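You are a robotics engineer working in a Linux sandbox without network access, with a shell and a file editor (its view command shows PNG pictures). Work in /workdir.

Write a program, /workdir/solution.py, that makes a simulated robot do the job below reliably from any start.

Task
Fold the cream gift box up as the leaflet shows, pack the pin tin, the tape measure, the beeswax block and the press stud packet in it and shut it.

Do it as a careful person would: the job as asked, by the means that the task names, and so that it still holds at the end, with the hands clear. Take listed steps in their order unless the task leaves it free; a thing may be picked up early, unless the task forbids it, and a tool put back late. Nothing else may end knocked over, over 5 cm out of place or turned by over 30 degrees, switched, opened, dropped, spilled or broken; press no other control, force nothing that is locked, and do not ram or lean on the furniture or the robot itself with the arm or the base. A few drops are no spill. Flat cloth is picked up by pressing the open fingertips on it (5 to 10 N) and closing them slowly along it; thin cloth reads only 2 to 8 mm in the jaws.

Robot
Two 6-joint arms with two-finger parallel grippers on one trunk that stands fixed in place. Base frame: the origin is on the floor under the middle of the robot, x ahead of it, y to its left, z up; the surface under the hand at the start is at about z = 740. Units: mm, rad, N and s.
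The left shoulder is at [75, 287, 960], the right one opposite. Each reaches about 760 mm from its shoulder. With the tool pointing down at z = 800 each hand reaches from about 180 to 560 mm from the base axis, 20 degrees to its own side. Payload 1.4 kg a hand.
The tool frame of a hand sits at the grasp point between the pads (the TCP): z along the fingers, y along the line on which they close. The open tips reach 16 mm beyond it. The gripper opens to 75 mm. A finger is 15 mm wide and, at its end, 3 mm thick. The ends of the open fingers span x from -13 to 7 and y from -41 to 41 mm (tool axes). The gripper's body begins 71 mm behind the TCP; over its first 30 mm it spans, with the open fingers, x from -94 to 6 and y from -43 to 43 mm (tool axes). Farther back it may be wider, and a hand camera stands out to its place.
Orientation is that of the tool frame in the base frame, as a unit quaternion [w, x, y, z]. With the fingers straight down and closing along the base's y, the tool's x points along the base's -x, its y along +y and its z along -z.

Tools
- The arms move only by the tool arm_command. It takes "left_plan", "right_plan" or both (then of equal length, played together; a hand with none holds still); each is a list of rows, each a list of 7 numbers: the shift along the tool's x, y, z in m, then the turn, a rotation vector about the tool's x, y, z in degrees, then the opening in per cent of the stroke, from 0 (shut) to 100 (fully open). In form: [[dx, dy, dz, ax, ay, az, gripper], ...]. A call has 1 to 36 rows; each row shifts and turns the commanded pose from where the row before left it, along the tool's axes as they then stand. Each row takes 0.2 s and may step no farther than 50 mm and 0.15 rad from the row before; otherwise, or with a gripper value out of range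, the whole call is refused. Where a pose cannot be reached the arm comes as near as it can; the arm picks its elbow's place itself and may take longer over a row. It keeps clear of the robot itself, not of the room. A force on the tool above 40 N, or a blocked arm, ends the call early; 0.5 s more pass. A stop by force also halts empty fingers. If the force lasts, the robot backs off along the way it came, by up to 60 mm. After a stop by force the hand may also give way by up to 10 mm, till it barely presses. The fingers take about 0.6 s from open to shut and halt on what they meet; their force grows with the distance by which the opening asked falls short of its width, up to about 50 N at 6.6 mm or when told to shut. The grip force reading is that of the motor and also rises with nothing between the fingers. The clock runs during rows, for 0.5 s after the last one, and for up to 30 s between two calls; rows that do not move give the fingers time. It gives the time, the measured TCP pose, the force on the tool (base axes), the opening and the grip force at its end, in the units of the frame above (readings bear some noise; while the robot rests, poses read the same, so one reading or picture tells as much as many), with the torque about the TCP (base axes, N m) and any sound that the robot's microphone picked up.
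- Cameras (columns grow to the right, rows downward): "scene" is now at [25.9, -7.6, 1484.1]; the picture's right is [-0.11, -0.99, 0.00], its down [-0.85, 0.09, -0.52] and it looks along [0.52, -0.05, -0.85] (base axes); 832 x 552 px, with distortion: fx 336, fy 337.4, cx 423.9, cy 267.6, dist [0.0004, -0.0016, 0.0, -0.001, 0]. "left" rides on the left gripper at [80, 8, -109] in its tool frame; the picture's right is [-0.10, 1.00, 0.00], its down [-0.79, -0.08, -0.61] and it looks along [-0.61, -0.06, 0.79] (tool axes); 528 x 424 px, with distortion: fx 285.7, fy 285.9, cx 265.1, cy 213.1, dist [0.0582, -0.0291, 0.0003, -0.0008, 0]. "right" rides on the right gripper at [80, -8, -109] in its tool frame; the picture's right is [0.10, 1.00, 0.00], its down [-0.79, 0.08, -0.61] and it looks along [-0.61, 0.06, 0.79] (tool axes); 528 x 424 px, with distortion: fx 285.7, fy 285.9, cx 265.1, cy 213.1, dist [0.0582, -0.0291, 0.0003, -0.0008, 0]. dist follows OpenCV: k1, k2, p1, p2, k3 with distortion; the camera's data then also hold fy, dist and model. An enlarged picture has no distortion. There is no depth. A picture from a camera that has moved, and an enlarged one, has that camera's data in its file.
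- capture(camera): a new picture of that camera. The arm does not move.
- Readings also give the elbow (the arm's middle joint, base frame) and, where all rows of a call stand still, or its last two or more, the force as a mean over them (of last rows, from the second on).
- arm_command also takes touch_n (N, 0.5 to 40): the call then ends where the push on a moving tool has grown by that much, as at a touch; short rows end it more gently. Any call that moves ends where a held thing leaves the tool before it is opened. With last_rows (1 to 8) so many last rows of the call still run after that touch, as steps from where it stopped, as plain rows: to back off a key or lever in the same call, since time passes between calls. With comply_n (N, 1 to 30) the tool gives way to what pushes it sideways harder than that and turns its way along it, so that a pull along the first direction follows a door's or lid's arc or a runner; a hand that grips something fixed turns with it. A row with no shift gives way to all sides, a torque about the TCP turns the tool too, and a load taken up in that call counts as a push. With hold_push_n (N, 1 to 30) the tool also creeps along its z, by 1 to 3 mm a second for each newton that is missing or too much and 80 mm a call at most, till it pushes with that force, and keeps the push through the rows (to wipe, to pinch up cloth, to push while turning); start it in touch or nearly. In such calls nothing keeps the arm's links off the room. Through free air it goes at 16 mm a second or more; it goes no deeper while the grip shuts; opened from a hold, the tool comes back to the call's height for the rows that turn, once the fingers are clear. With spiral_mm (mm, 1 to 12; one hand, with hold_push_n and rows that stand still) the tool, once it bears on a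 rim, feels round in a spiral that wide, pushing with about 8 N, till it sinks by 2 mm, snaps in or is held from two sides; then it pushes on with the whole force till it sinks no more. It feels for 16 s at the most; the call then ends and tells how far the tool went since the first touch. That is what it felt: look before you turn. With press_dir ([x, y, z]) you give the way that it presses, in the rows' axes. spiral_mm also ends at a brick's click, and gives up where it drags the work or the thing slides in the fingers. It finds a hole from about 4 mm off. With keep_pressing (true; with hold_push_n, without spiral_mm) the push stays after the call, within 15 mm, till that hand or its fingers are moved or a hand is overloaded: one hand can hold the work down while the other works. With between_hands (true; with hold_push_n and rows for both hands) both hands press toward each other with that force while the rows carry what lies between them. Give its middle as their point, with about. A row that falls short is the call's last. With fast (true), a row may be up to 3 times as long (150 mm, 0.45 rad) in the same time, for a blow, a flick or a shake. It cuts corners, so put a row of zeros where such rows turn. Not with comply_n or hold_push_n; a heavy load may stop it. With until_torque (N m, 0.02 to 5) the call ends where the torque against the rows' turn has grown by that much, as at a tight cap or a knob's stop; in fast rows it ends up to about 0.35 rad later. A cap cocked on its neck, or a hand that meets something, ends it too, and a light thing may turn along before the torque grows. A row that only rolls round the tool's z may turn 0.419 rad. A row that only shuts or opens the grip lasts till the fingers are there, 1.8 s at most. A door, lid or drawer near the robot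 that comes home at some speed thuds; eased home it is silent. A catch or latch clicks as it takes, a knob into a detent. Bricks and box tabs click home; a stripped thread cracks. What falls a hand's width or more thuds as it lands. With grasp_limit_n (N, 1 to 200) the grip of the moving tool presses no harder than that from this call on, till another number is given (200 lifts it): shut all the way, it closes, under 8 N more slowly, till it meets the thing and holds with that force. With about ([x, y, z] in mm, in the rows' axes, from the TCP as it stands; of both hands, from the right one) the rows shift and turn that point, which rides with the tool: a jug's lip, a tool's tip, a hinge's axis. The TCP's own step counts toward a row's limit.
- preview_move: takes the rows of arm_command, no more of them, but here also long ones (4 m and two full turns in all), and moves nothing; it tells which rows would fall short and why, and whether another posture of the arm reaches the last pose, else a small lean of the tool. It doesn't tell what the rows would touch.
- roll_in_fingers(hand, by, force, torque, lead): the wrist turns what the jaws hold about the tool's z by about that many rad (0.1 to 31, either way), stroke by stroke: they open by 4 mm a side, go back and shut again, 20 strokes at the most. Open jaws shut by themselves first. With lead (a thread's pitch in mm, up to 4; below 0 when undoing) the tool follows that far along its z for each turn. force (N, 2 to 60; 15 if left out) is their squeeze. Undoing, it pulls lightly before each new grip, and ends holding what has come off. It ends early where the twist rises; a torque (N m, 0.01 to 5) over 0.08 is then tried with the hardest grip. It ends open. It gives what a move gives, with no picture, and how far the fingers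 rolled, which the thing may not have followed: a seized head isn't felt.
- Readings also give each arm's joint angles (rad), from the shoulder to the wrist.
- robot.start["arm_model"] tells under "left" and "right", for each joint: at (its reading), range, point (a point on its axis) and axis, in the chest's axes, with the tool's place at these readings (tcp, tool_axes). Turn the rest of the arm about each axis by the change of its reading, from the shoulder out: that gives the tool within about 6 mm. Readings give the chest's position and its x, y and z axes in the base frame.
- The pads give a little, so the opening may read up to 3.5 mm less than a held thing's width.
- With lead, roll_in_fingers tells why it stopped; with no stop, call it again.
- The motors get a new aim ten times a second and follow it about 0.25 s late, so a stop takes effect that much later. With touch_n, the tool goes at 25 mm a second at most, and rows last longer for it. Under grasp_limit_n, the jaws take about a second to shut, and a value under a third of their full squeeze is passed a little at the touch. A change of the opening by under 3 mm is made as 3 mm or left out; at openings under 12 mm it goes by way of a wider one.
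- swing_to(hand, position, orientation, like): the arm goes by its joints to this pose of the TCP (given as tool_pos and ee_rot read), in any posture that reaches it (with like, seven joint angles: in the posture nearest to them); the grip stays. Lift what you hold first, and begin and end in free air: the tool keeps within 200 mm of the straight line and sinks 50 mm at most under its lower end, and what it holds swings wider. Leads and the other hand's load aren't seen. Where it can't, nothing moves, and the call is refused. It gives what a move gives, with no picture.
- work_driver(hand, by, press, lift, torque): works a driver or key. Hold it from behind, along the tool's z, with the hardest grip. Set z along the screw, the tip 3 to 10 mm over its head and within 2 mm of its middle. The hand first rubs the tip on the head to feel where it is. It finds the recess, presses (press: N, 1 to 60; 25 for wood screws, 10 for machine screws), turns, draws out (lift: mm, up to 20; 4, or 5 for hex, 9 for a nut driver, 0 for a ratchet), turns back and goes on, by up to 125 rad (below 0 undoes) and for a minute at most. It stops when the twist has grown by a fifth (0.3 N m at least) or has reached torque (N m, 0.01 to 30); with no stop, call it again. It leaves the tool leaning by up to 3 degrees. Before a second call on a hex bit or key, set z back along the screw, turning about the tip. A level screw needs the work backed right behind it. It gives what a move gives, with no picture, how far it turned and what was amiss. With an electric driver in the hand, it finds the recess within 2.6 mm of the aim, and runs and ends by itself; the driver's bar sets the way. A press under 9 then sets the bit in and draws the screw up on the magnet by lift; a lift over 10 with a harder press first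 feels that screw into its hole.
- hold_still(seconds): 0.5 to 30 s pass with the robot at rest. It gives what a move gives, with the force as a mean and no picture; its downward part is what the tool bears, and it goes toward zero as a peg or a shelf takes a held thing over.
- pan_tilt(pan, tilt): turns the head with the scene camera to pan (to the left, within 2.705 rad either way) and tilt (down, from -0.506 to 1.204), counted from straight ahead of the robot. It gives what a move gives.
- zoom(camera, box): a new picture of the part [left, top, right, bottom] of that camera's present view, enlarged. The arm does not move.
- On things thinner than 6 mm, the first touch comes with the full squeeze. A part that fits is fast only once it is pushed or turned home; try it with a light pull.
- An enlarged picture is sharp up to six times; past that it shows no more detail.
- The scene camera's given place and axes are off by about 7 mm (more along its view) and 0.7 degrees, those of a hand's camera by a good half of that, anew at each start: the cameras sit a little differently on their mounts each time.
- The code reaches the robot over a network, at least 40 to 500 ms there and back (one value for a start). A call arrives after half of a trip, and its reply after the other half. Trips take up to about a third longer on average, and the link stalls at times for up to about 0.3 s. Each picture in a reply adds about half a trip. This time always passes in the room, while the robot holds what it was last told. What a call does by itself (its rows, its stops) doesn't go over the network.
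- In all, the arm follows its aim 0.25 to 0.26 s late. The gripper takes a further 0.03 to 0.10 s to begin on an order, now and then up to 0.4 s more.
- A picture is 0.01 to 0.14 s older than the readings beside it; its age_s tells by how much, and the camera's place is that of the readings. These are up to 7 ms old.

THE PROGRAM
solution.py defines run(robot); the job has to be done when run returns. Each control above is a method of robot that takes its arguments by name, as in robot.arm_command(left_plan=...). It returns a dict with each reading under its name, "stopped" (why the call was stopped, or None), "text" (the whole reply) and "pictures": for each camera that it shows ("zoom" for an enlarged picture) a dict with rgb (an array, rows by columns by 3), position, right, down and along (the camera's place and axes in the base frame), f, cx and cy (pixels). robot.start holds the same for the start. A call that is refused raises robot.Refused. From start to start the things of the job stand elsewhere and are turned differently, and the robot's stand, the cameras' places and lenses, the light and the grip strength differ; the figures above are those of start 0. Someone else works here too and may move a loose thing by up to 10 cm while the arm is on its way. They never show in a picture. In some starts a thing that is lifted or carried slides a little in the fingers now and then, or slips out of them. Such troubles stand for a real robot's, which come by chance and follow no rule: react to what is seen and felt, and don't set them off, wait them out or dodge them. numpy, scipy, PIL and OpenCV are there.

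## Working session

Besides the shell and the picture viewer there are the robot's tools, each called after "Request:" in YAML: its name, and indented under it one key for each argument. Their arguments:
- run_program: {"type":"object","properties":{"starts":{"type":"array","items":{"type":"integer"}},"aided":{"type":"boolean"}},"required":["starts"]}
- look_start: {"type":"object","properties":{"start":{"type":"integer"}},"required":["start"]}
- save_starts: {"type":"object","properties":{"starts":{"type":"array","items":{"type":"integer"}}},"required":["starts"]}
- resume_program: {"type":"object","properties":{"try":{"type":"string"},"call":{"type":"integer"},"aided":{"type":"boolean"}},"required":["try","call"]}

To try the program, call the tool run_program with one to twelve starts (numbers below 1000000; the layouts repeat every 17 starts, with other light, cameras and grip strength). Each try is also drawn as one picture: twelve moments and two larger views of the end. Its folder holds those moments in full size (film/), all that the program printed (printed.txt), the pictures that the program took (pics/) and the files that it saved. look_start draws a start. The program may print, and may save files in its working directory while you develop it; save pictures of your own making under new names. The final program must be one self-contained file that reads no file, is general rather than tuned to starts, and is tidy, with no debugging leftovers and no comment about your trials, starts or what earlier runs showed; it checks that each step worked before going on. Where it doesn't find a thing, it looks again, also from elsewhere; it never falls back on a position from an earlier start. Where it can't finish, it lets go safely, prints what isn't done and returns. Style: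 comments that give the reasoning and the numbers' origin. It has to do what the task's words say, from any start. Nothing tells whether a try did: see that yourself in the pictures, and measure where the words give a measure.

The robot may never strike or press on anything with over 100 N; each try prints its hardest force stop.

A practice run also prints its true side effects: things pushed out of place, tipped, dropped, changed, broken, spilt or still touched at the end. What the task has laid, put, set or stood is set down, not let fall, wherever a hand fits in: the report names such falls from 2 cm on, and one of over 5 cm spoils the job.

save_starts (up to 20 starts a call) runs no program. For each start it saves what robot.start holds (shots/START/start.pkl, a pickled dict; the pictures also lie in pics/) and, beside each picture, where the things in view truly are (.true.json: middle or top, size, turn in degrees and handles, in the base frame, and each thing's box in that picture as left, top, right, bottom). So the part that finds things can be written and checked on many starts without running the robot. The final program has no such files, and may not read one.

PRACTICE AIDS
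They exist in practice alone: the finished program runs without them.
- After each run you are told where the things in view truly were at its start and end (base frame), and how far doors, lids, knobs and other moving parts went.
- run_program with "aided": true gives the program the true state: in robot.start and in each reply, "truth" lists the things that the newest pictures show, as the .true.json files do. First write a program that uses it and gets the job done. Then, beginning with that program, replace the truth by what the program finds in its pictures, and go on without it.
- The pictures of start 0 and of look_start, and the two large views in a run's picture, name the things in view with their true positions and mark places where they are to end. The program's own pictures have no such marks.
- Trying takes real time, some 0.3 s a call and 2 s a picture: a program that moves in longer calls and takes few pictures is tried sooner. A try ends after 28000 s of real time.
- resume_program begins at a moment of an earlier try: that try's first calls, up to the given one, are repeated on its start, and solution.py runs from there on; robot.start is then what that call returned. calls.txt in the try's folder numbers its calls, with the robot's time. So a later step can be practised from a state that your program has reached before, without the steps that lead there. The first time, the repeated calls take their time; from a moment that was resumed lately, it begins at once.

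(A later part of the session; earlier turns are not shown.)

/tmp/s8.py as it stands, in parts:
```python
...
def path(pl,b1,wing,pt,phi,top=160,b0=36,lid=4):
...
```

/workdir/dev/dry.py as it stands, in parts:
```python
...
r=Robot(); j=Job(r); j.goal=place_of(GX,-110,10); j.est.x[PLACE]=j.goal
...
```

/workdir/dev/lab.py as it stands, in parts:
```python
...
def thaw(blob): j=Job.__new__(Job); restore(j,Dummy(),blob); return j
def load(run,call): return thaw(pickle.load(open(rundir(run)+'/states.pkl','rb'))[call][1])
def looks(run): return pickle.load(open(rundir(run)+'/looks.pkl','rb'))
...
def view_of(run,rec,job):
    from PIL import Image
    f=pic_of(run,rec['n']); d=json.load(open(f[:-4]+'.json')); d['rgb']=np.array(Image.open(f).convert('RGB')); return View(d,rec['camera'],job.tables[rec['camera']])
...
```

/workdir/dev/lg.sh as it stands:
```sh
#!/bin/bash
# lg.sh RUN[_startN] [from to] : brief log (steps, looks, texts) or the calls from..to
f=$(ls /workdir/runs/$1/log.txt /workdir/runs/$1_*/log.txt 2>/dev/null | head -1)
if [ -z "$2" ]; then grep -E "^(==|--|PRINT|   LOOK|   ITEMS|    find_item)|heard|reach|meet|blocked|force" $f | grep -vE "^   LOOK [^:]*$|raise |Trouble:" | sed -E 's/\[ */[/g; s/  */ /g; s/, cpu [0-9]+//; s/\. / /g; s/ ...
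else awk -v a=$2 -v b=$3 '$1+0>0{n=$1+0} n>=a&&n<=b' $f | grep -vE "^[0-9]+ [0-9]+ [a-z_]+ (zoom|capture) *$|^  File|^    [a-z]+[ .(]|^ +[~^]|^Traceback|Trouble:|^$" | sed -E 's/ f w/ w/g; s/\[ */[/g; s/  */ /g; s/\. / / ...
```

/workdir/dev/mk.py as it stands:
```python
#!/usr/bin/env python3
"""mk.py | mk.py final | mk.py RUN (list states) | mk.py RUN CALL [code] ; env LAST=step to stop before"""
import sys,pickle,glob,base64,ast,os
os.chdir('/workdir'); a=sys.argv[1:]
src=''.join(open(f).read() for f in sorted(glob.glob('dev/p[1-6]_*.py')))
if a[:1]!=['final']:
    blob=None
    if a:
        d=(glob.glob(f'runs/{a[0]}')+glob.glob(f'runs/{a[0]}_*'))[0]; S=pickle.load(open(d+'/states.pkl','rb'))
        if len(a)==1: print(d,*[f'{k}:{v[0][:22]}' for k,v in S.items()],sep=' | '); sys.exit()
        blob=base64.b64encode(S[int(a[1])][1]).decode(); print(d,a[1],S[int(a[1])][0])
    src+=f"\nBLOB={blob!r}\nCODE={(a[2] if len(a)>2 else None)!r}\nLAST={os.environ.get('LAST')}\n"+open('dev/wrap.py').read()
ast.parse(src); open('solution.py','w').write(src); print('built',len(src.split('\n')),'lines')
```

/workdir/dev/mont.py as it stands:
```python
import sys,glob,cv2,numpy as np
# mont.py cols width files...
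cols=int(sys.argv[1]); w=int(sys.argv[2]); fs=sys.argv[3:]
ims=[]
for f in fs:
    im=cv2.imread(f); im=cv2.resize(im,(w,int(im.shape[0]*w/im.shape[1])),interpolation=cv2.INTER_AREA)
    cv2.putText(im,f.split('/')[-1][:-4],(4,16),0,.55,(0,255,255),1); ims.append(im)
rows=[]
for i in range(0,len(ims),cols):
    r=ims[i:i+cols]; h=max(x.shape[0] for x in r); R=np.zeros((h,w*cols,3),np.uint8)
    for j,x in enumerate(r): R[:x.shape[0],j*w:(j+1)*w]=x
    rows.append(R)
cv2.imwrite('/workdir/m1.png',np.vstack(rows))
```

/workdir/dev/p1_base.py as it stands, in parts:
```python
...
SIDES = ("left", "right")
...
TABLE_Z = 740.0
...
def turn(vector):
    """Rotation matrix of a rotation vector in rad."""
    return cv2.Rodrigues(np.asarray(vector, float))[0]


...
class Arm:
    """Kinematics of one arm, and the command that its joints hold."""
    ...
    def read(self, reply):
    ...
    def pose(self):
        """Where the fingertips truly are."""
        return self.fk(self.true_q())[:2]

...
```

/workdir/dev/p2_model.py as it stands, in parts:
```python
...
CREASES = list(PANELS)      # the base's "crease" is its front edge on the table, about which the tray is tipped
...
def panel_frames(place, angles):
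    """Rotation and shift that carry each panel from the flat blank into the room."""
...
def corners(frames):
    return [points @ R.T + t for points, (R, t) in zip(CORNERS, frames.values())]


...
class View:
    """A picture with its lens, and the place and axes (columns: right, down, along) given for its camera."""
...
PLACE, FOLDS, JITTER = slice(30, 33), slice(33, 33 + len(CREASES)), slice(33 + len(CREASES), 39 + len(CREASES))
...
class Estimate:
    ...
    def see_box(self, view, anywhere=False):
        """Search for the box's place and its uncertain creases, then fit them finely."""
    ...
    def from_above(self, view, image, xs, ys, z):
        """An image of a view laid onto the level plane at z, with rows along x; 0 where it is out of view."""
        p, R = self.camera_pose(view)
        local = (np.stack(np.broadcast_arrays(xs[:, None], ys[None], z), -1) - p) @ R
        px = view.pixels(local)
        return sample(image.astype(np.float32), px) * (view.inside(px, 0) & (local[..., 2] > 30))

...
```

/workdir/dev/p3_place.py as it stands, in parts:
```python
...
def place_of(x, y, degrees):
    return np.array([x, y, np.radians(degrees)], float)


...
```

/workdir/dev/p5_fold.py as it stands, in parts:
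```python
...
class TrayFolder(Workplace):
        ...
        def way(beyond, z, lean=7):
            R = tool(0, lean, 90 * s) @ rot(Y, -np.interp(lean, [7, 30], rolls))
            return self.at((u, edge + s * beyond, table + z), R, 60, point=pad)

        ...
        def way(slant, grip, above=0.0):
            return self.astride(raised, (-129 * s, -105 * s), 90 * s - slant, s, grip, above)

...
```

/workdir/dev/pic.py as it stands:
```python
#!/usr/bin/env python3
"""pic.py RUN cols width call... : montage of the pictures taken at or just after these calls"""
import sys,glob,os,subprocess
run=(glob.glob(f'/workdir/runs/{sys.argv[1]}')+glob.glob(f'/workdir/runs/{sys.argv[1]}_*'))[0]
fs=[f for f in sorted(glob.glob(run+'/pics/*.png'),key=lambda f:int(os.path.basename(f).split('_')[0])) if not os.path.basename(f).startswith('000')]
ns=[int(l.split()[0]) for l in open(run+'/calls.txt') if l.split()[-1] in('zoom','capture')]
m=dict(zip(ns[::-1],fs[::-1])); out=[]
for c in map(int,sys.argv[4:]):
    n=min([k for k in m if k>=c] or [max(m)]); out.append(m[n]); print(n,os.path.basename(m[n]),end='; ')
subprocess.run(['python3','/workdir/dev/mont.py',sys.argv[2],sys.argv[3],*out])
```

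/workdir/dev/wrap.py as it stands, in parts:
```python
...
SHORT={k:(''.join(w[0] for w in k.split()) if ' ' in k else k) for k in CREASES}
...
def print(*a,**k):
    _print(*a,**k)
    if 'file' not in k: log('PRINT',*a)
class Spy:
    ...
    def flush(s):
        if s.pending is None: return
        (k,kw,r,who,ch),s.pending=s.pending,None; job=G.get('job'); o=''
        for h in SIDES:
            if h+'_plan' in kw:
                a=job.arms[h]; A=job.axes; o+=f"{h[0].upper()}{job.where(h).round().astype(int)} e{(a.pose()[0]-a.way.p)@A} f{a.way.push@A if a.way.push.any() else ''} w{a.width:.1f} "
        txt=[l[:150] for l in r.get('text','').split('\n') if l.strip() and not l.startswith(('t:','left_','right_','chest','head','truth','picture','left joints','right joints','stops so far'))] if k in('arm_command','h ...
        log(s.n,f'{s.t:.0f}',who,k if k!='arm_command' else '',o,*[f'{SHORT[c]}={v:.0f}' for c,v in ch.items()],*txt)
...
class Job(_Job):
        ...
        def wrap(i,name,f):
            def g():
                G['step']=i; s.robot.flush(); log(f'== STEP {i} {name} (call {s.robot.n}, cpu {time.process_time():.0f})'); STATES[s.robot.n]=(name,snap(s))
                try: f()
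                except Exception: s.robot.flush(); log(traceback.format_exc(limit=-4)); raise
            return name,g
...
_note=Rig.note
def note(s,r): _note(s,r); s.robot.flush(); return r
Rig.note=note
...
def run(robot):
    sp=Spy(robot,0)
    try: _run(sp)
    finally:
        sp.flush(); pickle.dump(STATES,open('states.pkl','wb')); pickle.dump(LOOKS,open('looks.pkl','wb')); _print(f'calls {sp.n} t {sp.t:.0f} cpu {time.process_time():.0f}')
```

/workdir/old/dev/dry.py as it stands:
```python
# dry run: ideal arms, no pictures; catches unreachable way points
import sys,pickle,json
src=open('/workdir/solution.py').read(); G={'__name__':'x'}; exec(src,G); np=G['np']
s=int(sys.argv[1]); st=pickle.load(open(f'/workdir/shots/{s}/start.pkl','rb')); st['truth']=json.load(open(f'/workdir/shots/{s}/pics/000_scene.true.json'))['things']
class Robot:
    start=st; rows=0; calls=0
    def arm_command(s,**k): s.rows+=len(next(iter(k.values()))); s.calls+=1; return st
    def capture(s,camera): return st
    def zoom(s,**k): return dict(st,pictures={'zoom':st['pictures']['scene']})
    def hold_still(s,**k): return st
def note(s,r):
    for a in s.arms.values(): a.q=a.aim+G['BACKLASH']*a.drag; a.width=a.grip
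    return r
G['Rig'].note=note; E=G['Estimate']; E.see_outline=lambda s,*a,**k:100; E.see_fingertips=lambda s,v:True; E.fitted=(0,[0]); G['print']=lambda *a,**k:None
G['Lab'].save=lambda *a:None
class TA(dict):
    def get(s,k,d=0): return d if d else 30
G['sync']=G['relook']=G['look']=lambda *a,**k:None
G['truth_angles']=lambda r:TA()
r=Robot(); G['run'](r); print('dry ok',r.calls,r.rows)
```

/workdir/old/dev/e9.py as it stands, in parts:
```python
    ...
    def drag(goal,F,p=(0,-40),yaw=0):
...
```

```bash
cd /workdir; W=130 dev/lg.sh 072_start9 199 262 | grep -v "^--" | cut -c1-110; W=130 dev/lg.sh 072_start3 384 408 | cut -c1-110
```

```text
199 hold L[29 46 -1] e[-1.3 1.2 -3.5] f[0 0 -14] w0.0 
 LOOK [364 -117.8 9.5] d[-0 0.2 0.5]
201 scoop R[-131 -124 81] e[-4.5 -3.1 -2.4] w60.1 
202 scoop R[-131 -115 8] e[-5.2 0 -0.7] w60.1 
203 scoop R[-130 -114 7] e[-3.5 0.6 -1.2] w60.1 
204 scoop R[-129 -117 9] e[-3.4 -2.1 0.7] w60.1 
205 scoop R[-127 -117 9] e[-0.5 -2.2 0.4] w60.1 
206 scoop R[-125 -115 4] e[1 -2.9 7.6] w59.8 
207 scoop R[-124 -96 7] e[1.7 -4.6 2.9] w60.1 
208 scoop R[-125 -96 9] e[1.4 -4.2 1.7] w60.1 
209 scoop R[-124 -117 11] e[1.8 -2.2 2 ] w60.1 
210 scoop R[-129 -117 10] e[-3.5 -2.5 0.6] w60.1 
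211 scoop R[-128 -114 8] e[-1.7 0.2 -1.4] w60.1 
212 scoop R[-122 -114 13] e[3.9 0.2 3.1] w60.1 
213 scoop R[-127 -114 10] e[-1.1 0.3 0.6] w60.1 
214 scoop R[-127 -114 4] e[-0.8 -1.3 6.7] w59.8 
215 scoop R[-128 -104 4] e[-1.7 -12.6 0.4] w60.5 
216 scoop R[-128 -104 7] e[-2 -12.2 -0.2] w60.5 nbe=4
217 scoop R[-129 -104 10] e[-2.8 -11.6 -3 ] w60.3 nbe=3
218 scoop R[-130 -106 18] e[-3.7 -10.8 -5 ] w60.3 
219 scoop R[-130 -110 24] e[-3.6 -10.1 -7.3] w60.3 nbe=2
220 scoop R[-130 -111 26] e[-3.7 -15.6 -8.3] w60.3 
221 scoop R[-125 -104 26] e[1.2 -18.9 -10 ] w60.3 
222 lift_wall R[-130 -89 26] e[-1.2 1.9 0.2] w16.3 nbe=0
223 lift_wall R[-131 -95 21] e[-2.4 1.1 -0.4] w16.3 
224 lift_wall R[-131 -95 21] e[-1.6 0.7 0.1] w0.0 
225 lift_wall R[-130 -95 22] e[-1.5 1.1 0.2] w24.0 
226 lift_wall R[-128 -126 75] e[0.6 -0.1 0.2] w24.0 
227 lift_wall R[-109 -120 42] e[-2.4 -2.1 -0.2] w0.0 
228 lift_wall R[-108 -117 42] e[-1.2 0.8 -0.3] w0.0 
229 lift_wall R[-106 -118 42] e[0.7 0.2 -0.3] w0.0 
230 lift_wall R[-106 -118 4] e[1 0.3 0.7] w0.0 
231 lift_wall R[-108 -117 78] e[-0.8 0.9 -1.9] w0.0 
232 park R[-125 -348 220] e[-2.4 -0.9 -0.2] w75.0 
 LOOK [360.1 -113.7 6.5] d[-0.9 0.3 0.5] near:0>2/0 nbe:0>-0/0
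234 scoop R[-122 -121 84] e[3.8 -0.9 0.3] w60.1 
235 scoop R[-122 -112 8] e[3.8 2.3 -0.4] w60.1 
236 scoop R[-125 -114 8] e[1 0.2 -0.8] w60.1 
237 scoop R[-127 -114 9] e[-1 0 0.4] w60.1 
238 scoop R[-127 -115 10] e[-1 -0.1 0.9] w60.1 
239 scoop R[-126 -114 5] e[0.1 -1.5 8 ] w60.1 
240 scoop R[-129 -95 10] e[-2.5 -2.7 6.1] w60.1 
241 scoop R[-128 -94 14] e[-2.2 -2.2 6 ] w60.1 
242 scoop R[-127 -115 15] e[-1 -0.2 5.5] w60.1 
243 scoop R[-126 -115 15] e[-0.4 -0.6 5.7] w60.1 
244 scoop R[-129 -115 10] e[-3.4 -0.5 0.3] w60.1 
245 scoop R[-129 -115 10] e[-3.4 -0.2 0.3] w60.1 
246 scoop R[-129 -115 10] e[-3.5 -0.1 0.2] w60.1 
247 scoop R[-127 -113 5] e[-1.5 -1 7 ] w60.1 
248 scoop R[-128 -93 12] e[-1.9 -1.1 8 ] w60.1 
249 scoop R[-128 -92 15] e[-1.8 -0.1 7.5] w60.1 
250 scoop R[-134 -96 16] e[-8.3 -3.1 2.2] w60.1 
251 scoop R[-132 -97 26] e[-6.5 -1.5 1.9] w60.1 
252 scoop R[-133 -102 34] e[-6.7 -2.1 1.8] w60.1 
253 scoop R[-132 -97 38] e[-6.5 -1.8 3.7] w60.1 
254 scoop R[-125 -88 42] e[1 -3 4.9] w60.1 
255 lift_wall R[-134 -92 29] e[-5.5 -1.8 1.9] w16.1 
256 lift_wall R[-133 -97 25] e[-4.6 -0.7 2.4] w16.1 
257 lift_wall R[-132 -97 25] e[-4.2 -1.4 2.1] w0.0 
258 lift_wall R[-132 -97 25] e[-4.2 -1 2.4] w24.0 
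259 lift_wall R[-126 -127 82] e[-1.7 -1.1 6.1] w24.0 
260 lift_wall R[-108 -119 44] e[-1.3 -0.5 2.2] w0.0 
261 lift_wall R[-109 -118 43] e[-2.3 -0.3 1.1] w0.0 
262 lift_wall R[-106 -119 46] e[0.6 -0.8 4.4] w0.0 
384 scoop R[-127 -122 83] e[-1.2 -1.6 -0.4] w60.0 
385 scoop R[-125 -115 8] e[1.2 -0.5 -0.7] w60.0 
386 scoop R[-127 -114 8] e[-0.9 0.6 -0.6] w60.0 
387 scoop R[-127 -114 9] e[-1.3 0.5 0.2] w60.0 
388 scoop R[-127 -114 9] e[-0.7 0.5 0.6] w60.0 
389 scoop R[-128 -114 3] e[-2.1 -1.2 6.7] w60.0 
390 scoop R[-124 -93 6] e[2 -1.1 3.1] w60.0 
391 scoop R[-123 -92 6] e[3 -0.9 -0.2] w60.0 
392 scoop R[-125 -114 8] e[1.2 0.1 0.1] w60.0 
393 scoop R[-127 -115 8] e[-1.2 -0.8 -0.5] w60.0 
394 scoop R[-124 -115 8] e[2.1 -0.4 -0.4] w60.0 
395 scoop R[-128 -114 7] e[-2 0.4 -1.2] w60.0 
396 scoop R[-126 -113 10] e[0.5 1.1 1.6] w60.0 
397 scoop R[-125 -113 3] e[1 -0.4 7 ] w60.0 
398 scoop R[-126 -104 3] e[-0.3 -12.3 0.3] w60.4 
399 scoop R[-127 -104 5] e[-0.6 -12.4 -1.7] w60.3 nbe=2
400 scoop R[-123 -94 12] e[2.9 -1.6 -0.4] w60.0 nbe=1
401 scoop R[-123 -97 21] e[2.7 -1.8 -1.7] w60.0 
402 scoop R[-123 -102 30] e[2.5 -2.3 -0.6] w60.0 
403 scoop R[-124 -97 32] e[2.2 -2.3 -1.1] w60.0 
404 scoop R[-127 -85 36] e[-0.6 0 0.3] w60.0 
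405 lift_wall R[-130 -90 28] e[-1.1 0.2 1.6] w16.0 
406 lift_wall R[-129 -97 22] e[0.3 -1 1.1] w16.0 
407 lift_wall R[-129 -98 21] e[0.1 -1.8 -0 ] w0.0 
408 lift_wall R[-129 -98 21] e[0.3 -1.9 0.1] w24.0 
```

```bash
cd /workdir; python3 - <<'E'
s=open('dev/wrap.py').read()
s=s.replace("def note(s,r): _note(s,r); s.robot.flush(); return r","""JLOG=[]; ROWS={h:[] for h in SIDES}
_row=Arm.row
def row(s,a,b,grip):
    if sys._getframe(1).f_code.co_name!='<genexpr>': ROWS[s.side].append(b.copy())
    return _row(s,a,b,grip)
Arm.row=row
def note(s,r):
    _note(s,r); sp=s.robot
    for h,a in s.arms.items():
        JLOG.append(dict(n=sp.n,who=sp.pending and sp.pending[3],side=h,rows=np.array(ROWS[h]),command=a.command.copy(),aim=a.aim.copy(),drag=a.drag.copy(),q=a.q.copy(),lead=a.lead.copy(),push=a.way.push,width=a.width,force=a.force,stopped=r.get('stopped'),z=a.pose()[0][2]-TABLE_Z,settle=sys._getframe(2).f_code.co_name=='settle')); ROWS[h]=[]
    sp.flush(); return r""")
s=s.replace("pickle.dump(LOOKS,open('looks.pkl','wb'));","pickle.dump(LOOKS,open('looks.pkl','wb')); pickle.dump(JLOG,open('joints.pkl','wb'));")
open('dev/wrap.py','w').write(s)
E
LAST=4 python3 dev/mk.py; cat dev/dry.py | head -60
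```

```text
built 1919 lines
# dry run of the folding with ideal arms and no pictures: unreachable way points and least clearances.  dry.py X [first last]
exec(open('/workdir/dev/lab.py').read()); import traceback
st=pickle.load(open('/workdir/shots/1/start.pkl','rb')); GX=float(sys.argv[1]); first,last=(map(int,sys.argv[2:4]) if len(sys.argv)>2 else (6,99))
class Robot:
    start=st; rows=0; calls=0
    def arm_command(s,**k): s.rows+=len(next(iter(k.values()))); s.calls+=1; return dict(stopped=None,text='')
    def hold_still(s,**k): return {}
least={}
def note(s,r):
    f=sys._getframe(1)
    while f.f_code.co_name in('move','go','settle','wait','shut','let_go'): f=f.f_back
    for a in s.arms.values():
        q=a.ik(a.way.p,a.way.R,a.aim+a.offset); a.q=q-a.offset+BACKLASH*a.drag; a.width=max(a.grip,6 if a.side=='left' else 1.2)
    if cur[0]>=first:
        c=clear(s.arms,{h:a.q for h,a in s.arms.items()},{h:a.grip for h,a in s.arms.items()}); d=least.setdefault((cur[0],f.f_code.co_name),{})
        for h,a in s.arms.items(): m=np.degrees(np.minimum(a.q-a.limits[:,0],a.limits[:,1]-a.q)); c[h[0]+'lim']=(m.min(),'j%d'%(m.argmin()+1)); c[h[0]+'elbow']=(np.degrees(a.q[2]),'')
        for k,v in c.items(): d[k]=min(d.get(k,(1e9,)),(v[0],v[1],f.f_lineno))
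    s.clicks=2; return r
Rig.note=note; Job.look=lambda s:None
r=Robot(); j=Job(r); j.goal=place_of(GX,-110,10); j.est.x[PLACE]=j.goal
j.expect=lambda k,d,s=1:Job.expect(j,k,94 if k=='lid' and d>50 else d,s)
LIM=dict(hands=50,slab=42,own=30,tab=6,lim=9,elbow=45,leaf=-99)
for i,(name,f) in list(enumerate(j.steps()))[6:last]:
    cur=[i]
    if 'pack' in name: continue
    try: f()
    except Exception: print(name); traceback.print_exc(limit=-3)
print('dry',r.calls,r.rows)
for k,d in least.items():
    o=[f'{n}={v[0]:.0f}({v[1]})@{v[2]}' for n,v in d.items() if v[0]<LIM[n if n=='hands' else n[1:]]]
    if o: print(*k,*o)
```

Request:
run_program:
  starts: [9]
  aided: true

```text
start 9: the program ran to its end; ended at 198 s after 107 calls; force stops 0; side effects: none; picture: runs/073_start9/film.png
truly, at the start (base frame, mm): cream gift box middle [302.0, -260.0, 741.0], turned -165.0 degrees; pin tin middle [296.0, 147.0, 749.0], turned 36.0 degrees; cream gift box inside top [302.0, -262.0, 742.0], turned -165.0 degrees; tape measure middle [318.0, 39.0, 750.0], turned -122.0 degrees; beeswax block middle [437.0, -2.0, 749.0], turned 118.0 degrees; press stud packet middle [450.0, 81.0, 749.0], turned -1.0 degrees; cream gift box front wall middle [274.0, -157.0, 741.0], turned to -0.0 degrees (shut 90.0, open 0.0); cream gift box left side middle [421.0, -229.0, 741.0], turned to 0.0 degrees (shut 90.0, open 0.0); cream gift box left front ear middle [394.0, -126.0, 741.0], turned to -0.0 degrees (shut 90.0, open 0.0); cream gift box wall top middle [267.0, -128.0, 741.0], turned to -0.0 degrees (shut 90.0, open 0.0); cream gift box inner wall middle [260.0, -99.0, 741.0], turned to -0.0 degrees (shut 90.0, open 0.0); cream gift box back wall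 middle [329.0, -364.0, 741.0], turned to -0.0 degrees (shut 90.0, open 0.0); cream gift box left back ear middle [448.0, -332.0, 741.0], turned to 0.0 degrees (shut 90.0, open 0.0); cream gift box right side middle [182.0, -292.0, 741.0], turned to 0.0 degrees (shut 90.0, open 0.0); cream gift box right back ear middle [209.0, -395.0, 741.0], turned to 0.0 degrees (shut 90.0, open 0.0); cream gift box lid middle [355.0, -464.0, 741.0], turned to 0.0 degrees (shut 90.0, open 0.0)
truly, at the end (base frame, mm): cream gift box middle [302.0, -260.0, 741.0], turned -165.0 degrees; pin tin middle [296.0, 147.0, 749.0], turned 36.0 degrees; cream gift box inside top [302.0, -262.0, 742.0], turned -165.0 degrees; tape measure middle [405.0, 171.0, 750.0], turned -99.0 degrees; beeswax block middle [532.0, 139.0, 749.0], turned 162.0 degrees; press stud packet middle [497.0, 223.0, 749.0], turned -10.0 degrees; cream gift box right lid wing middle [245.0, -497.0, 741.0], turned to 0.0 degrees (shut 90.0, open 0.0); cream gift box lid middle [355.0, -464.0, 741.0], turned to 0.0 degrees (shut 90.0, open 0.0); cream gift box lid flap middle [380.0, -561.0, 741.0], turned to -0.0 degrees (shut 90.0, open 0.0); cream gift box right back ear middle [209.0, -395.0, 741.0], turned to 0.0 degrees (shut 90.0, open 0.0); cream gift box back wall middle [329.0, -364.0, 741.0], turned to -0.0 degrees (shut 90.0, open 0.0); cream gift box left lid wing middle [466.0, -439.0, 741.0], turned to 0.0 degrees (shut 90.0, open 0.0); cream gift box left back ear middle [448.0, -332.0, 741.0], turned to 0.0 degrees (shut 90.0, open 0.0); cream gift box right side middle [182.0, -292.0, 741.0], turned to 0.0 degrees (shut 90.0, open 0.0); cream gift box left side middle [421.0, -229.0, 741.0],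 turned to 0.0 degrees (shut 90.0, open 0.0); cream gift box front wall middle [274.0, -157.0, 741.0], turned to -0.0 degrees (shut 90.0, open 0.0)
truly, parts that move: cream gift box front wall turns from 90 (shut) to 0 (open) degrees: -0 at the start, -0 to -0 on the way, -0 at the end; cream gift box left side turns from 90 (shut) to 0 (open) degrees: 0 at the start, 0 to 0 on the way, 0 at the end; cream gift box left front ear turns from 90 (shut) to 0 (open) degrees: -0 at the start, -0 to -0 on the way, -0 at the end; cream gift box wall top turns from 90 (shut) to 0 (open) degrees: -0 at the start, -0 to -0 on the way, -0 at the end; cream gift box inner wall turns from 90 (shut) to 0 (open) degrees: -0 at the start, -0 to -0 on the way, -0 at the end; cream gift box back wall turns from 90 (shut) to 0 (open) degrees: -0 at the start, -0 to -0 on the way, -0 at the end; cream gift box left back ear turns from 90 (shut) to 0 (open) degrees: 0 at the start, 0 to 0 on the way, 0 at the end; cream gift box right side turns from 90 (shut) to 0 (open) degrees: 0 at the start, 0 to 0 on the way, 0 at the end
The box is folded, packed and shut.
calls 107 t 197 cpu 13
```

```bash
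cd /workdir; cat > dev/jl.py <<'E'
import pickle,sys,glob,numpy as np
np.set_printoptions(precision=0,suppress=True,linewidth=220,formatter={'float':lambda x:f'{x:4.0f}'})
J=pickle.load(open(glob.glob(f'/workdir/runs/{sys.argv[1]}*/joints.pkl')[0],'rb')); side=sys.argv[2]; a,b=map(int,sys.argv[3:5]); prev=None
for r in J:
    if r['side']!=side: continue
    if prev is not None and a<=r['n']<=b and len(r['rows']):
        print(r['n'],(r['who'] or '')[:7].ljust(7),'S' if r['settle'] else ' ','dq',np.clip((r['q']-prev['q'])*1000,-999,999),'c-q',(r['command']-r['q'])*1000,'dr',''.join('+' if d==1 else '-' if d==-1 else 'o' for d in r['drag']),'aim-q',(r['aim']-r['q'])*1000,'P' if r['push'].any() else '')
    prev=r
print(prev['lead']*1000)
E
python3 dev/jl.py 073 left 1 70
```

```text
17 calibra   dq [ 999  536 -309 -904   12  251] c-q [   1   12   -5  -20   -0  -13] dr ++--o- aim-q [  -8  -13   12   -4   -3    0] 
18 calibra S dq [  -9   -2    8   -8   -0   -2] c-q [  -8  -35   21  -17   -0  -11] dr --+-o- aim-q [   1  -10    4    3   -3    2] 
19 calibra S dq [  -3   -9    3   -1   -0   -1] c-q [  -7  -35   22  -14   -0   -9] dr --+-o- aim-q [   4   -1    1    4   -3    3] 
21 calibra   dq [  12  -84  298 -336   28 -903] c-q [  -6  -35   22  -22  -11  -15] dr --+--- aim-q [   4   -1    1   -4    5   -3] 
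23 calibra   dq [ -78   35  -79   98  -98  999] c-q [  -8  -29   12  -14  -12    9] dr --+--+ aim-q [   3    5   -9    4    4   -4] 
25 calibra   dq [  33  -31  272 -472   53 -901] c-q [   7  -22   12  -15  -12  -14] dr +o+--- aim-q [   2    2   -9    4    5   -2] 
26 calibra S dq [   2    0   -1   -1    0   -9] c-q [   9  -22  -15  -11  -10   -7] dr +o---- aim-q [  -0    2   -8    5    4    7] 
27 calibra S dq [   2   -1   -5    8   -2    7] c-q [  10  -22  -17   13   -7   13] dr +o-+-+ aim-q [  -2    3   -2   -3    6    0] 
29 park      dq [-999 -426 -224  999    7 -258] c-q [   7   10  -25   28   16   -1] dr -+-++- aim-q [  18   -5  -11   12   -0    8] 
32 pick      dq [ 930  518 -229 -635 -140 -110] c-q [   3   20  -24   -7  -11  -10] dr ++---- aim-q [  -8    4  -10    7    2   -1] 
33 pick    S dq [ -14    6  -12    4   -0   -4] c-q [  -6   18  -20   18  -11   -7] dr -+-+-- aim-q [   5   -2    2    2    3    3] 
34 pick    S dq [  -0    0   -0    0   -0    0] c-q [  -4   18  -19   20  -11   -6] dr -+-+-- aim-q [   5   -2    3    2    3    3] 
35 pick    S dq [   0   -0   -6   14   -0   -0] c-q [  -2   18  -11    9  -11   -4] dr -+-+-- aim-q [   5   -2    8  -12    3    3] 
37 pick      dq [  -4   49  147 -185  -17  -50] c-q [  -8   24    6  -12  -15  -13] dr -++--- aim-q [  -1    4   -9   -3   -1   -6] 
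38 pick    S dq [  -6    6   -9   -5   -7  -11] c-q [  -6   22  -19  -10  -11   -8] dr -+---- aim-q [   5   -2    0    2    5    5] 
39 pick      dq [  -0   47   24  -74   -2   -1] c-q [  -5   27    7  -10   -9   -7] dr o++-oo aim-q [   5    3   -1    2    7    6] 
40 pick      dq [  -0    0    3   -3   -1    0] c-q [  -5   27    4   -8   -9   -7] dr o++-oo aim-q [   5    3   -4    4    8    6] 
41 pick      dq [  -2  -59  -26   92   -0   -2] c-q [  -4  -28  -22   13   -8   -5] dr o--+oo aim-q [   7    6   -2   -7    8    8] 
42 put       dq [-330   26  -31  -24  167  429] c-q [   0   27  -29   19   16   20] dr -+-+++ aim-q [  11    3   -9   -2   -1    7] 
43 put     S dq [   8    5  -18   10    4   14] c-q [  10   25  -19    8   13   12] dr ++-+++ aim-q [   3   -2    9  -12   -5   -7] 
44 put     S dq [   5   -0   18  -15   -0   -8] c-q [   9   25   -1  -10   11  -12] dr +++-+- aim-q [  -3   -2   -9    3   -5    1] 
45 put     S dq [   2    3   -5    0    0   -6] c-q [   7   23  -25   -9    9   -6] dr ++--+- aim-q [  -4   -4   -4    2   -5    7] 
46 put       dq [   0   25   11  -29   -0    0] c-q [   7   24    5  -20    9   -6] dr o++-oo aim-q [  -5   -3   -1   -9   -5    7] 
47 put     S dq [   0    0    0   -8   -0   11] c-q [   7   22    4  -20    9   10] dr o++-o+ aim-q [  -5   -3   -1   -1   -5   -4] 
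48 put     S dq [  -0    0   -0   -2    0   -5] c-q [   7   20    5  -20    9  -12] dr o++-o- aim-q [  -5   -4   -1    1   -5    1] 
49 put     S dq [   0    0    0    0   -0    0] c-q [   6   18    5  -20    9  -12] dr o++-o- aim-q [  -5   -4   -1    1   -5    1] 
50 put       dq [   1   32    1  -39    1   -2] c-q [   5   20   16  -28    8  -10] dr o++-oo aim-q [  -6   -1   10   -7   -6    3] 
51 put       dq [  -2   -1    0    1   -1    2] c-q [   2    1   -0   -1    1   -2] dr oooooo aim-q [   2    1   -0   -1    1   -2] 
52 put       dq [  -0   -1    0   -0   -1    0] c-q [   2    2   -1   -1    1   -2] dr oooooo aim-q [   2    2   -1   -1    1   -2] 
53 put       dq [  -1 -169 -154  307    0   -2] c-q [   3  -27  -25   25    1    0] dr o--+oo aim-q [   3    7   -4   15    1    0] 
54 park      dq [-575 -497  265  600   -4 -252] c-q [  -2  -29  -11   14   13   -7] dr ---++- aim-q [   3    5   11    3   -1    6] 
56 pick      dq [ 999  129  433 -911   -8  247] c-q [   7   13  -24  -10   19   -6] dr ++--+o aim-q [  -5   -8   -2   11    5    4] 
57 pick    S dq [  -1  -26   -0   -1    7    1] c-q [   7  -16  -26   23   18   15] dr +--+++ aim-q [  -3   18   -2   12   -2    3] 
58 pick    S dq [   1   19   -3    8    5    7] c-q [   6   15  -26   26   13   11] dr ++-+++ aim-q [  -4   -1    0    4   -7   -4] 
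59 pick    S dq [   1    0   -3    6  -10    0] c-q [   4   14  -24   24  -13    9] dr ++-+-+ aim-q [  -5   -1    3   -1    3   -4] 
61 pick      dq [  -5   99  120 -217   -7   -1] c-q [  -3   11   15  -19   -7   -5] dr o++--o aim-q [  -2   -5    9   -6    9   -5] 
62 pick    S dq [  -2   -2    6   -7   10  -11] c-q [  -4  -23   18  -18   15   -7] dr --+-+- aim-q [   0   -3    4    1   -1    6] 
63 pick    S dq [  -6   -0    6   -6   -0    0] c-q [  -0  -26   15  -12   17   19] dr --+-++ aim-q [   6   -3   -2    7   -1    6] 
64 pick    S dq [   7   -2    0   21    7   14] c-q [   9  -28   14   12   11   11] dr +-++++ aim-q [  -0   -1   -2  -14   -8   -8] 
65 pick      dq [   2   71   29 -113   -0    2] c-q [   7   18    8  -15   11    9] dr o++-oo aim-q [  -2    5   -9   -1   -8  -10] 
66 pick      dq [  -0    1    3   -8    0    1] c-q [   7   16    4   -7   11    8] dr o++-oo aim-q [  -2    4  -12    7   -8  -11] 
67 pick      dq [  -2  -83  -39  119    0   -1] c-q [   9  -22  -24   21   11    9] dr o--+oo aim-q [  -0    5    2   -4   -8  -10] 
68 put       dq [-440  -12   17   -0    6    1] c-q [   3   18  -22   15    7   13] dr -+-+++ aim-q [   8    5    4  -11  -12   -5] 
69 put     S dq [   7    8   17  -12  -13   -6] c-q [  10   14    3  -13  -10   -8] dr +++--- aim-q [   1   -3  -13    1    1    1] 
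70 put     S dq [   2    1  -17   -3   -7   -4] c-q [  12   11  -20  -10   -4   -4] dr ++---- aim-q [  -0   -4    4    4    8    5] 
[[  -2  -30  -29   -5  -10  -13]
 [   8   20    5   26   14   14]]
```

```bash
cd /workdir; ls shots | tr '\n' ' '; for X in 365 375 385 395; do echo "X=$X"; python3 dev/dry.py $X 6 14 2>&1 | cut -c1-200; done; python3 dev/pic.py 072_start9 2 700 200 233
```

```text
0 1 10 11 12 13 14 15 16 2 3 4 5 6 7 8 9 X=365
dry 222 1722
6 scoop rslab=16(cam)@1231
6 lift_wall rtab=-2(body)@1265 rslab=21(cam)@1261 rlim=8(j4)@1265
6 push_wall hands=39(body-finger)@1302 rslab=29(finger)@1292
7 push_wall hands=37(finger-body)@1302
9 fold_ear hands=50(body-finger)@1377
10 fold_ear lslab=28(finger)@1366
11 fold_ear hands=45(finger-body)@1377
13 roll_inner_wall hands=48(wrist-body)@1452
13 release hands=42(wrist-body)@1208
X=375
dry 222 1721
6 scoop rslab=25(cam)@1231
6 lift_wall rtab=1(body)@1265 rslab=23(cam)@1261 rlim=7(j4)@1265
6 push_wall hands=39(body-finger)@1302 rslab=39(finger)@1292
7 push_wall hands=37(finger-body)@1302
9 fold_ear hands=50(body-finger)@1377
10 fold_ear lslab=38(finger)@1366
11 fold_ear hands=45(finger-body)@1377
13 roll_inner_wall hands=49(wrist-body)@1452
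13 release hands=43(wrist-body)@1208
X=385
dry 222 1723
6 scoop rslab=34(cam)@1234
6 lift_wall rtab=4(body)@1265 rslab=25(cam)@1261 rlim=7(j4)@1265
6 push_wall hands=39(body-finger)@1302
7 push_wall hands=36(finger-body)@1302
9 fold_ear hands=50(body-finger)@1377
11 fold_ear hands=45(finger-body)@1377
13 roll_inner_wall hands=50(wrist-body)@1452
13 release hands=44(wrist-body)@1208
X=395
dry 222 1721
6 lift_wall rslab=34(cam)@1260 rlim=7(j4)@1265
6 push_wall hands=39(body-finger)@1302
7 scoop lelbow=42()@1235
7 push_wall hands=36(finger-body)@1302
9 fold_ear hands=50(body-finger)@1377
11 fold_ear hands=45(finger-body)@1377
13 release hands=45(wrist-body)@1208
200 238_zoom.png; 233 274_zoom.png; 
```

View /workdir/m1.png

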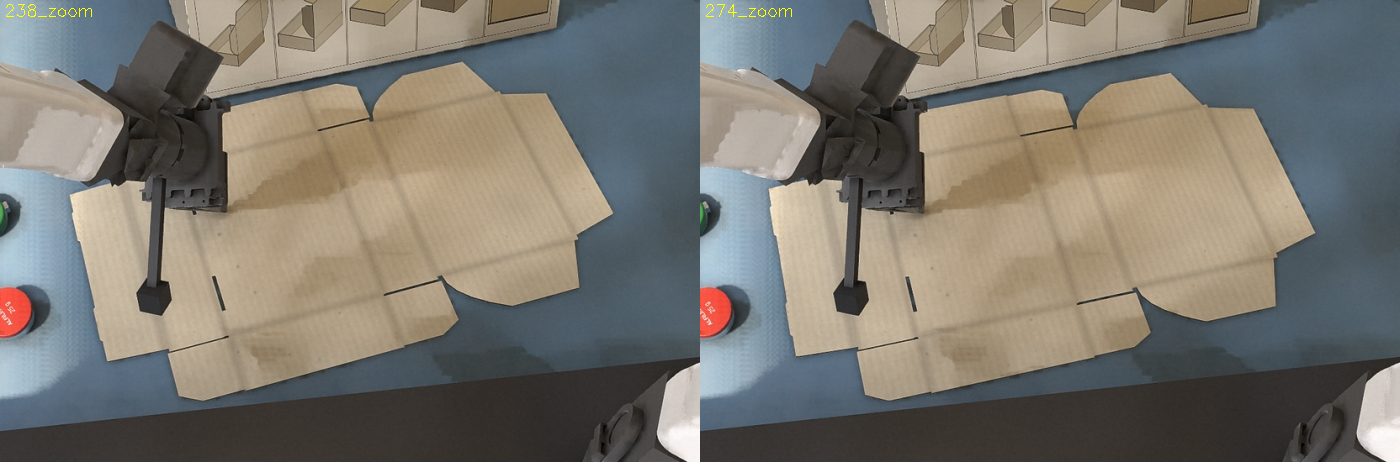

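```bash
cd /workdir; cat > /tmp/room.py <<'E'
exec(open('/workdir/dev/lab.py').read())
for L in range(17):
    st=pickle.load(open(f'/workdir/shots/{L}/start.pkl','rb'))
    class R: start=st
    j=Job(R()); v=View(st['pictures']['scene'],'scene',j.tables['scene'])
    T=json.load(open(glob.glob(f'/workdir/shots/{L}/pics/*scene.true.json')[0])); T=T if isinstance(T,list) else T['things']
    b=[t for t in T if t['name']=='cream gift box'][0]; j.est.x[PLACE]=place_of(*b['centre'][:2],b['yaw']%360-180)
    xs, ys = np.arange(400.0, 680, 2), np.arange(-480.0, 160, 2)
    free = np.uint8(j.est.from_above(v, v.table, xs, ys, TABLE_Z) > 0.5)
    for points in corners(panel_frames(j.place, j.est.x[FOLDS])):
        cv2.fillPoly(free, [np.int32((points[:, 1::-1] - [ys[0], xs[0]]) / 2)], 1)
    leaflet = cv2.morphologyEx(1 - cv2.morphologyEx(free, cv2.MORPH_CLOSE, np.ones((8, 8))), cv2.MORPH_OPEN, np.ones((18, 70)), borderType=cv2.BORDER_CONSTANT, borderValue=0)
    room = 2*cv2.distanceTransform(1 - leaflet, cv2.DIST_L2, 5)
    outermost = np.array([(140, -263), (140, -191), (150, -116), (151, -50), (165, 25), (160, 110)])
    o=''
    for x in (370,385):
        g = place_of(x, -110, 10); cells = (g[:2] + outermost @ turn(-Z * g[2])[:2, :2] - [xs[0], ys[0]]) / 2
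        o+=f' {x}:{np.minimum(room[tuple(np.int32(cells).T)],99).astype(int)}'
    print(L,o)
E
python3 /tmp/room.py
```

```text
0  370:[16 30 36 46 46 66] 385:[ 0 14 20 30 32 52]
1  370:[ 0 34 40 51 17 36] 385:[ 0 18 24 47  4 22]
2  370:[ 0  4 35 64 99 99] 385:[ 0  0 34 48 95 99]
3  370:[99 99 99 99 99 99] 385:[99 99 99 99 99 99]
4  370:[77 84 88 98 99 99] 385:[61 68 72 82 88 99]
5  370:[99 99 99 99 99 99] 385:[99 99 99 99 99 99]
6  370:[56 37 32 42 51 99] 385:[40 28 16 26 40 99]
7  370:[99 99 98 99 99 99] 385:[99 83 82 92 94 99]
8  370:[ 4 21 75 99 99 99] 385:[ 0 10 61 99 99 99]
9  370:[ 0 10 14 22 20 75] 385:[ 0  0  0  6  6 69]
10  370:[46 44 48 65 70 99] 385:[37 28 32 52 56 99]
11  370:[ 2 61 99 99 99 99] 385:[ 0 57 99 99 99 99]
12  370:[99 99 99 99 99 99] 385:[99 88 92 99 90 99]
13  370:[48 20 24 34 80 99] 385:[32  5  8 18 77 99]
14  370:[99 99 99 99 99 99] 385:[99 99 99 99 99 99]
15  370:[99 99 99 99 99 99] 385:[99 99 99 99 99 99]
16  370:[50 74 99 99 99 99] 385:[34 61 99 99 99 99]/tmp/room.py:13: RuntimeWarning: overflow encountered in multiply
  room = 2*cv2.distanceTransform(1 - leaflet, cv2.DIST_L2, 5)
```

```bash
cd /workdir; cat > dev/jstat.py <<'E'
import pickle,sys,glob,numpy as np
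np.set_printoptions(precision=1,suppress=True,linewidth=220)
DB=np.array([0.006, 0.024, 0.016, 0.015, 0.014, 0.012])*1000
seqs={}
for pat in sys.argv[1:]:
  for f in sorted(glob.glob(f'/workdir/runs/{pat}*/joints.pkl')):
    J=pickle.load(open(f,'rb')); prev={}
    for r in J:
        p=prev.get(r['side']); prev[r['side']]=r
        if p is None or not len(r['rows']) or r['push'].any() or r['stopped'] or r['z']<7 or 0.5<r['width']<9: continue
        dq=(r['q']-p['q'])*1000; L=(r['command']-r['q'])*1000
        R=np.vstack([p['command'],r['rows']]); 
        for j in range(6):
            d=r['drag'][j]
            if abs(d)==1 and dq[j]*d>2:
                st=np.abs(np.diff(R[:,j])); v=st[st>1e-6][-1]*1000 if (st>1e-6).any() else 0
                seqs.setdefault((f.split('/')[-2],r['side'],j,int(d)),[]).append((L[j]*d,v,r['settle']))
for j in range(6):
    o=f'j{j+1} '
    for k,v in seqs.items():
        if k[2]==j: v=np.array(v); o+=f"{k[1][0]}{'+' if k[3]>0 else '-'}{v[:,0].mean():.0f}±{v[:,0].std():.0f} "
    print(o[:200])
    A=np.vstack([v for k,v in seqs.items() if k[2]==j]); print('    settle %.1f±%.1f'%(A[A[:,2]>0,0].mean(),A[A[:,2]>0,0].std()),*['v<%d %.1f±%.1f'%(b,A[m,0].mean(),A[m,0].std()) for a,b in((0,12),(12,40),(40,999)) for m in[(A[:,2]==0)&(A[:,1]>=a)&(A[:,1]<b)] if m.any()],end=' | ')
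    for g in(0,0.1,0.2,0.35,0.5,0.8):
        e=[]
        for k,v in seqs.items():
            if k[2]!=j: continue
            l=DB[j]
            for x,_,_ in v: e.append(x-l); l+=g*(x-l)
        print(f'g{g}:{np.sqrt(np.mean(np.square(e))):.1f}',end=' ')
    print()
E
python3 dev/jstat.py 073
```

```text
j1 r-5±3 r+15±6 l+7±3 l-3±4 
    settle 7.3±4.1 v<12 7.7±0.6 v<40 4.4±3.3 v<999 2.5±6.6 | g0:5.4 g0.1:5.0 g0.2:4.8 g0.35:4.9 g0.5:5.1 g0.8:5.5 
j2 r+16±2 r-16±2 l+19±5 l-27±5 
    settle 21.4±7.2 v<12 23.5±7.1 v<40 23.1±5.2 v<999 15.4±3.2 | g0:7.1 g0.1:6.0 g0.2:5.7 g0.35:5.5 g0.5:5.3 g0.8:5.3 
j3 r-23±4 r+13±5 l-22±5 l+9±8 
    settle 19.2±7.6 v<12 8.6±10.3 v<40 16.2±7.2 v<999 18.8±8.0 | g0:9.0 g0.1:6.9 g0.2:6.5 g0.35:6.3 g0.5:6.3 g0.8:6.4 
j4 r+17±6 r-12±4 l-11±6 l+18±6 
    settle 13.6±6.2 v<12 11.4±6.3 v<40 12.1±7.0 v<999 18.1±6.5 | g0:6.9 g0.1:5.8 g0.2:5.7 g0.35:5.7 g0.5:5.9 g0.8:6.4 
j5 r+10±4 r-10±0 l-10±3 l+13±3 
    settle 11.2±3.0 v<12 10.3±3.0 v<40 15.5±2.2 | g0:4.1 g0.1:3.6 g0.2:3.5 g0.35:3.5 g0.5:3.6 g0.8:3.9 
j6 r-13±3 r+20±7 l-9±4 l+13±3 
    settle 10.5±4.4 v<12 9.5±0.0 v<40 12.9±8.4 v<999 12.8±5.0 | g0:5.3 g0.1:4.8 g0.2:4.8 g0.35:4.9 g0.5:5.0 g0.8:5.3 
```

```bash
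cd /workdir; cat > dev/evl.py <<'E'
# evl.py RUN... : replay the looks, list the creases that are misjudged
exec(open('/workdir/dev/lab.py').read()); import time
from multiprocessing import Pool
def one(run):
    out=[]; seen=None; errs=[]
    for rec in looks(run):
        if rec['fn']!='see_box' or rec['kw'].get('anywhere'): continue
        j=thaw(rec['state']); ang=pickle.loads(rec['state'])[6]; truth=np.array([ang.get(k,0) for k in CREASES]); sp=np.sqrt(np.diag(j.est.P))[FOLDS]; exp=np.degrees(j.est.x[FOLDS])
        j.est.seen=np.radians(exp if seen is None else seen); seen=truth
        if not (sp>0.04).any() or np.abs(truth-exp)[sp<=0.04].max()>25: continue
        t=time.process_time(); n=j.est.see_box(view_of(run,rec,j)); t=time.process_time()-t; est=np.degrees(j.est.x[FOLDS])
        errs+=list(np.abs(est-truth)[sp>0.04])
        if np.abs(est-truth)[sp>0.04].max()>7: out.append(f"{run} {rec['n']} n{n} {t:.1f}s "+' '.join(f'{SHORT[k]}:{a:.0f}>{b:.0f}/{c:.0f}' for k,a,b,c,d in zip(CREASES,exp,est,truth,sp) if d>.04))
    return out,errs
runs=[os.path.basename(os.path.dirname(f)) for p in sys.argv[1:] for f in sorted(glob.glob(f'/workdir/runs/{p}*/looks.pkl'))]
R=Pool(2).map(one,runs,1); print('\n'.join(sum([r[0] for r in R],[]))); e=np.array(sum([r[1] for r in R],[])); print(len(e),'median %.1f'%np.median(e),'>7:',(e>7).sum(),'>15:',(e>15).sum())
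E
time python3 dev/evl.py 067 068 069 070 071 072 2>&1 | tail -40
```

```text
067_start1 139 n280 0.6s near:73>65/66 nfe:-30>-1/-1 nbe:-30>-5/8
067_start1 537 n258 0.8s back:30>36/90 lid:6>5/5 nbe:84>99/86
067_start1 555 n238 0.7s back:36>30/33 nbe:87>89/86 nw:89>95/87
067_start1 570 n242 0.8s back:30>31/39 fw:89>89/91 nbe:80>84/86 nw:88>94/87
067_start1 575 n151 0.7s nbe:84>94/85 nw:94>90/87
067_start1 590 n226 0.7s back:30>24/32 nbe:82>96/85 nw:89>94/87
068_start1 765 n273 0.7s nbe:81>95/84 nw:88>87/87
071_start1 789 n255 1.0s lid:78>81/80 flap:95>83/94 nbe:89>95/90 nw:88>88/88
071_start1 803 n231 1.1s lid:80>90/94 flap:88>87/86 nbe:95>104/90 nw:88>88/88
072_start0 600 n206 0.7s back:30>3/-3 lid:6>13/20 nbe:86>70/81
072_start0 616 n217 0.7s back:30>6/-2 lid:6>11/20 nbe:70>66/81
072_start0 643 n126 0.7s back:30>4/-2 lid:6>14/20 nbe:79>67/81
072_start0 657 n117 0.7s back:30>6/-3 lid:6>12/20 nbe:67>68/81
072_start0 673 n241 0.7s back:30>6/-3 lid:6>10/20 nbe:68>80/81
072_start0 701 n265 0.7s back:30>1/-2 lid:6>14/18 nbe:81>72/81
072_start0 717 n223 0.7s back:30>5/-3 lid:6>12/20 nbe:72>79/81
072_start0 733 n234 0.7s back:30>7/-0 lid:6>10/21 nbe:79>82/81
072_start3 417 n254 0.6s near:0>-22/0 nbe:0>8/1
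072_start3 537 n234 0.7s near:93>101/56 nfe:-25>-35/0 nbe:-25>-16/8
072_start3 540 n269 0.3s near:101>103/56 nfe:-35>-33/0
072_start3 542 n217 0.3s near:103>97/56 nfe:-33>-32/0
072_start3 549 n206 0.3s near:97>100/56 nfe:-32>-31/0
072_start3 564 n273 0.7s far:-0>-0/0 ffe:0>1/1 near:100>96/56 nfe:-31>-29/0
072_start3 566 n222 0.3s near:96>100/56 nfe:-29>-27/0
072_start5 204 n244 0.8s near:99>104/60 nfe:-25>-27/0 nbe:-25>-14/9
072_start5 207 n284 0.6s near:104>104/60 nfe:-27>-27/0
072_start5 209 n229 0.5s near:104>104/60 nfe:-27>-29/0
072_start5 216 n218 0.5s near:104>106/60 nfe:-29>-33/0
072_start5 252 n219 0.8s far:23>19/22 ffe:15>13/15 near:106>108/60 nfe:-33>-32/0
072_start5 274 n217 1.1s far:92>94/91 ffe:-25>-9/-7 fbe:-25>-20/-20 near:108>110/60 nfe:-32>-34/0
072_start5 277 n300 0.5s near:110>109/60 nfe:-34>-34/0
072_start5 279 n271 0.5s near:109>106/60 nfe:-34>-34/0
072_start5 286 n244 0.5s near:106>104/60 nfe:-34>-31/0
072_start9 267 n317 0.5s near:2>-30/0 nbe:-0>12/0
072_start9 298 n347 0.6s near:-30>-30/0 nbe:12>7/0
072_start9 329 n352 0.7s near:-30>-30/0 nbe:8>8/0
228 median 2.5 >7: 65 >15: 37
real	0m34.168s
user	1m4.850s
sys	0m0.661s
```

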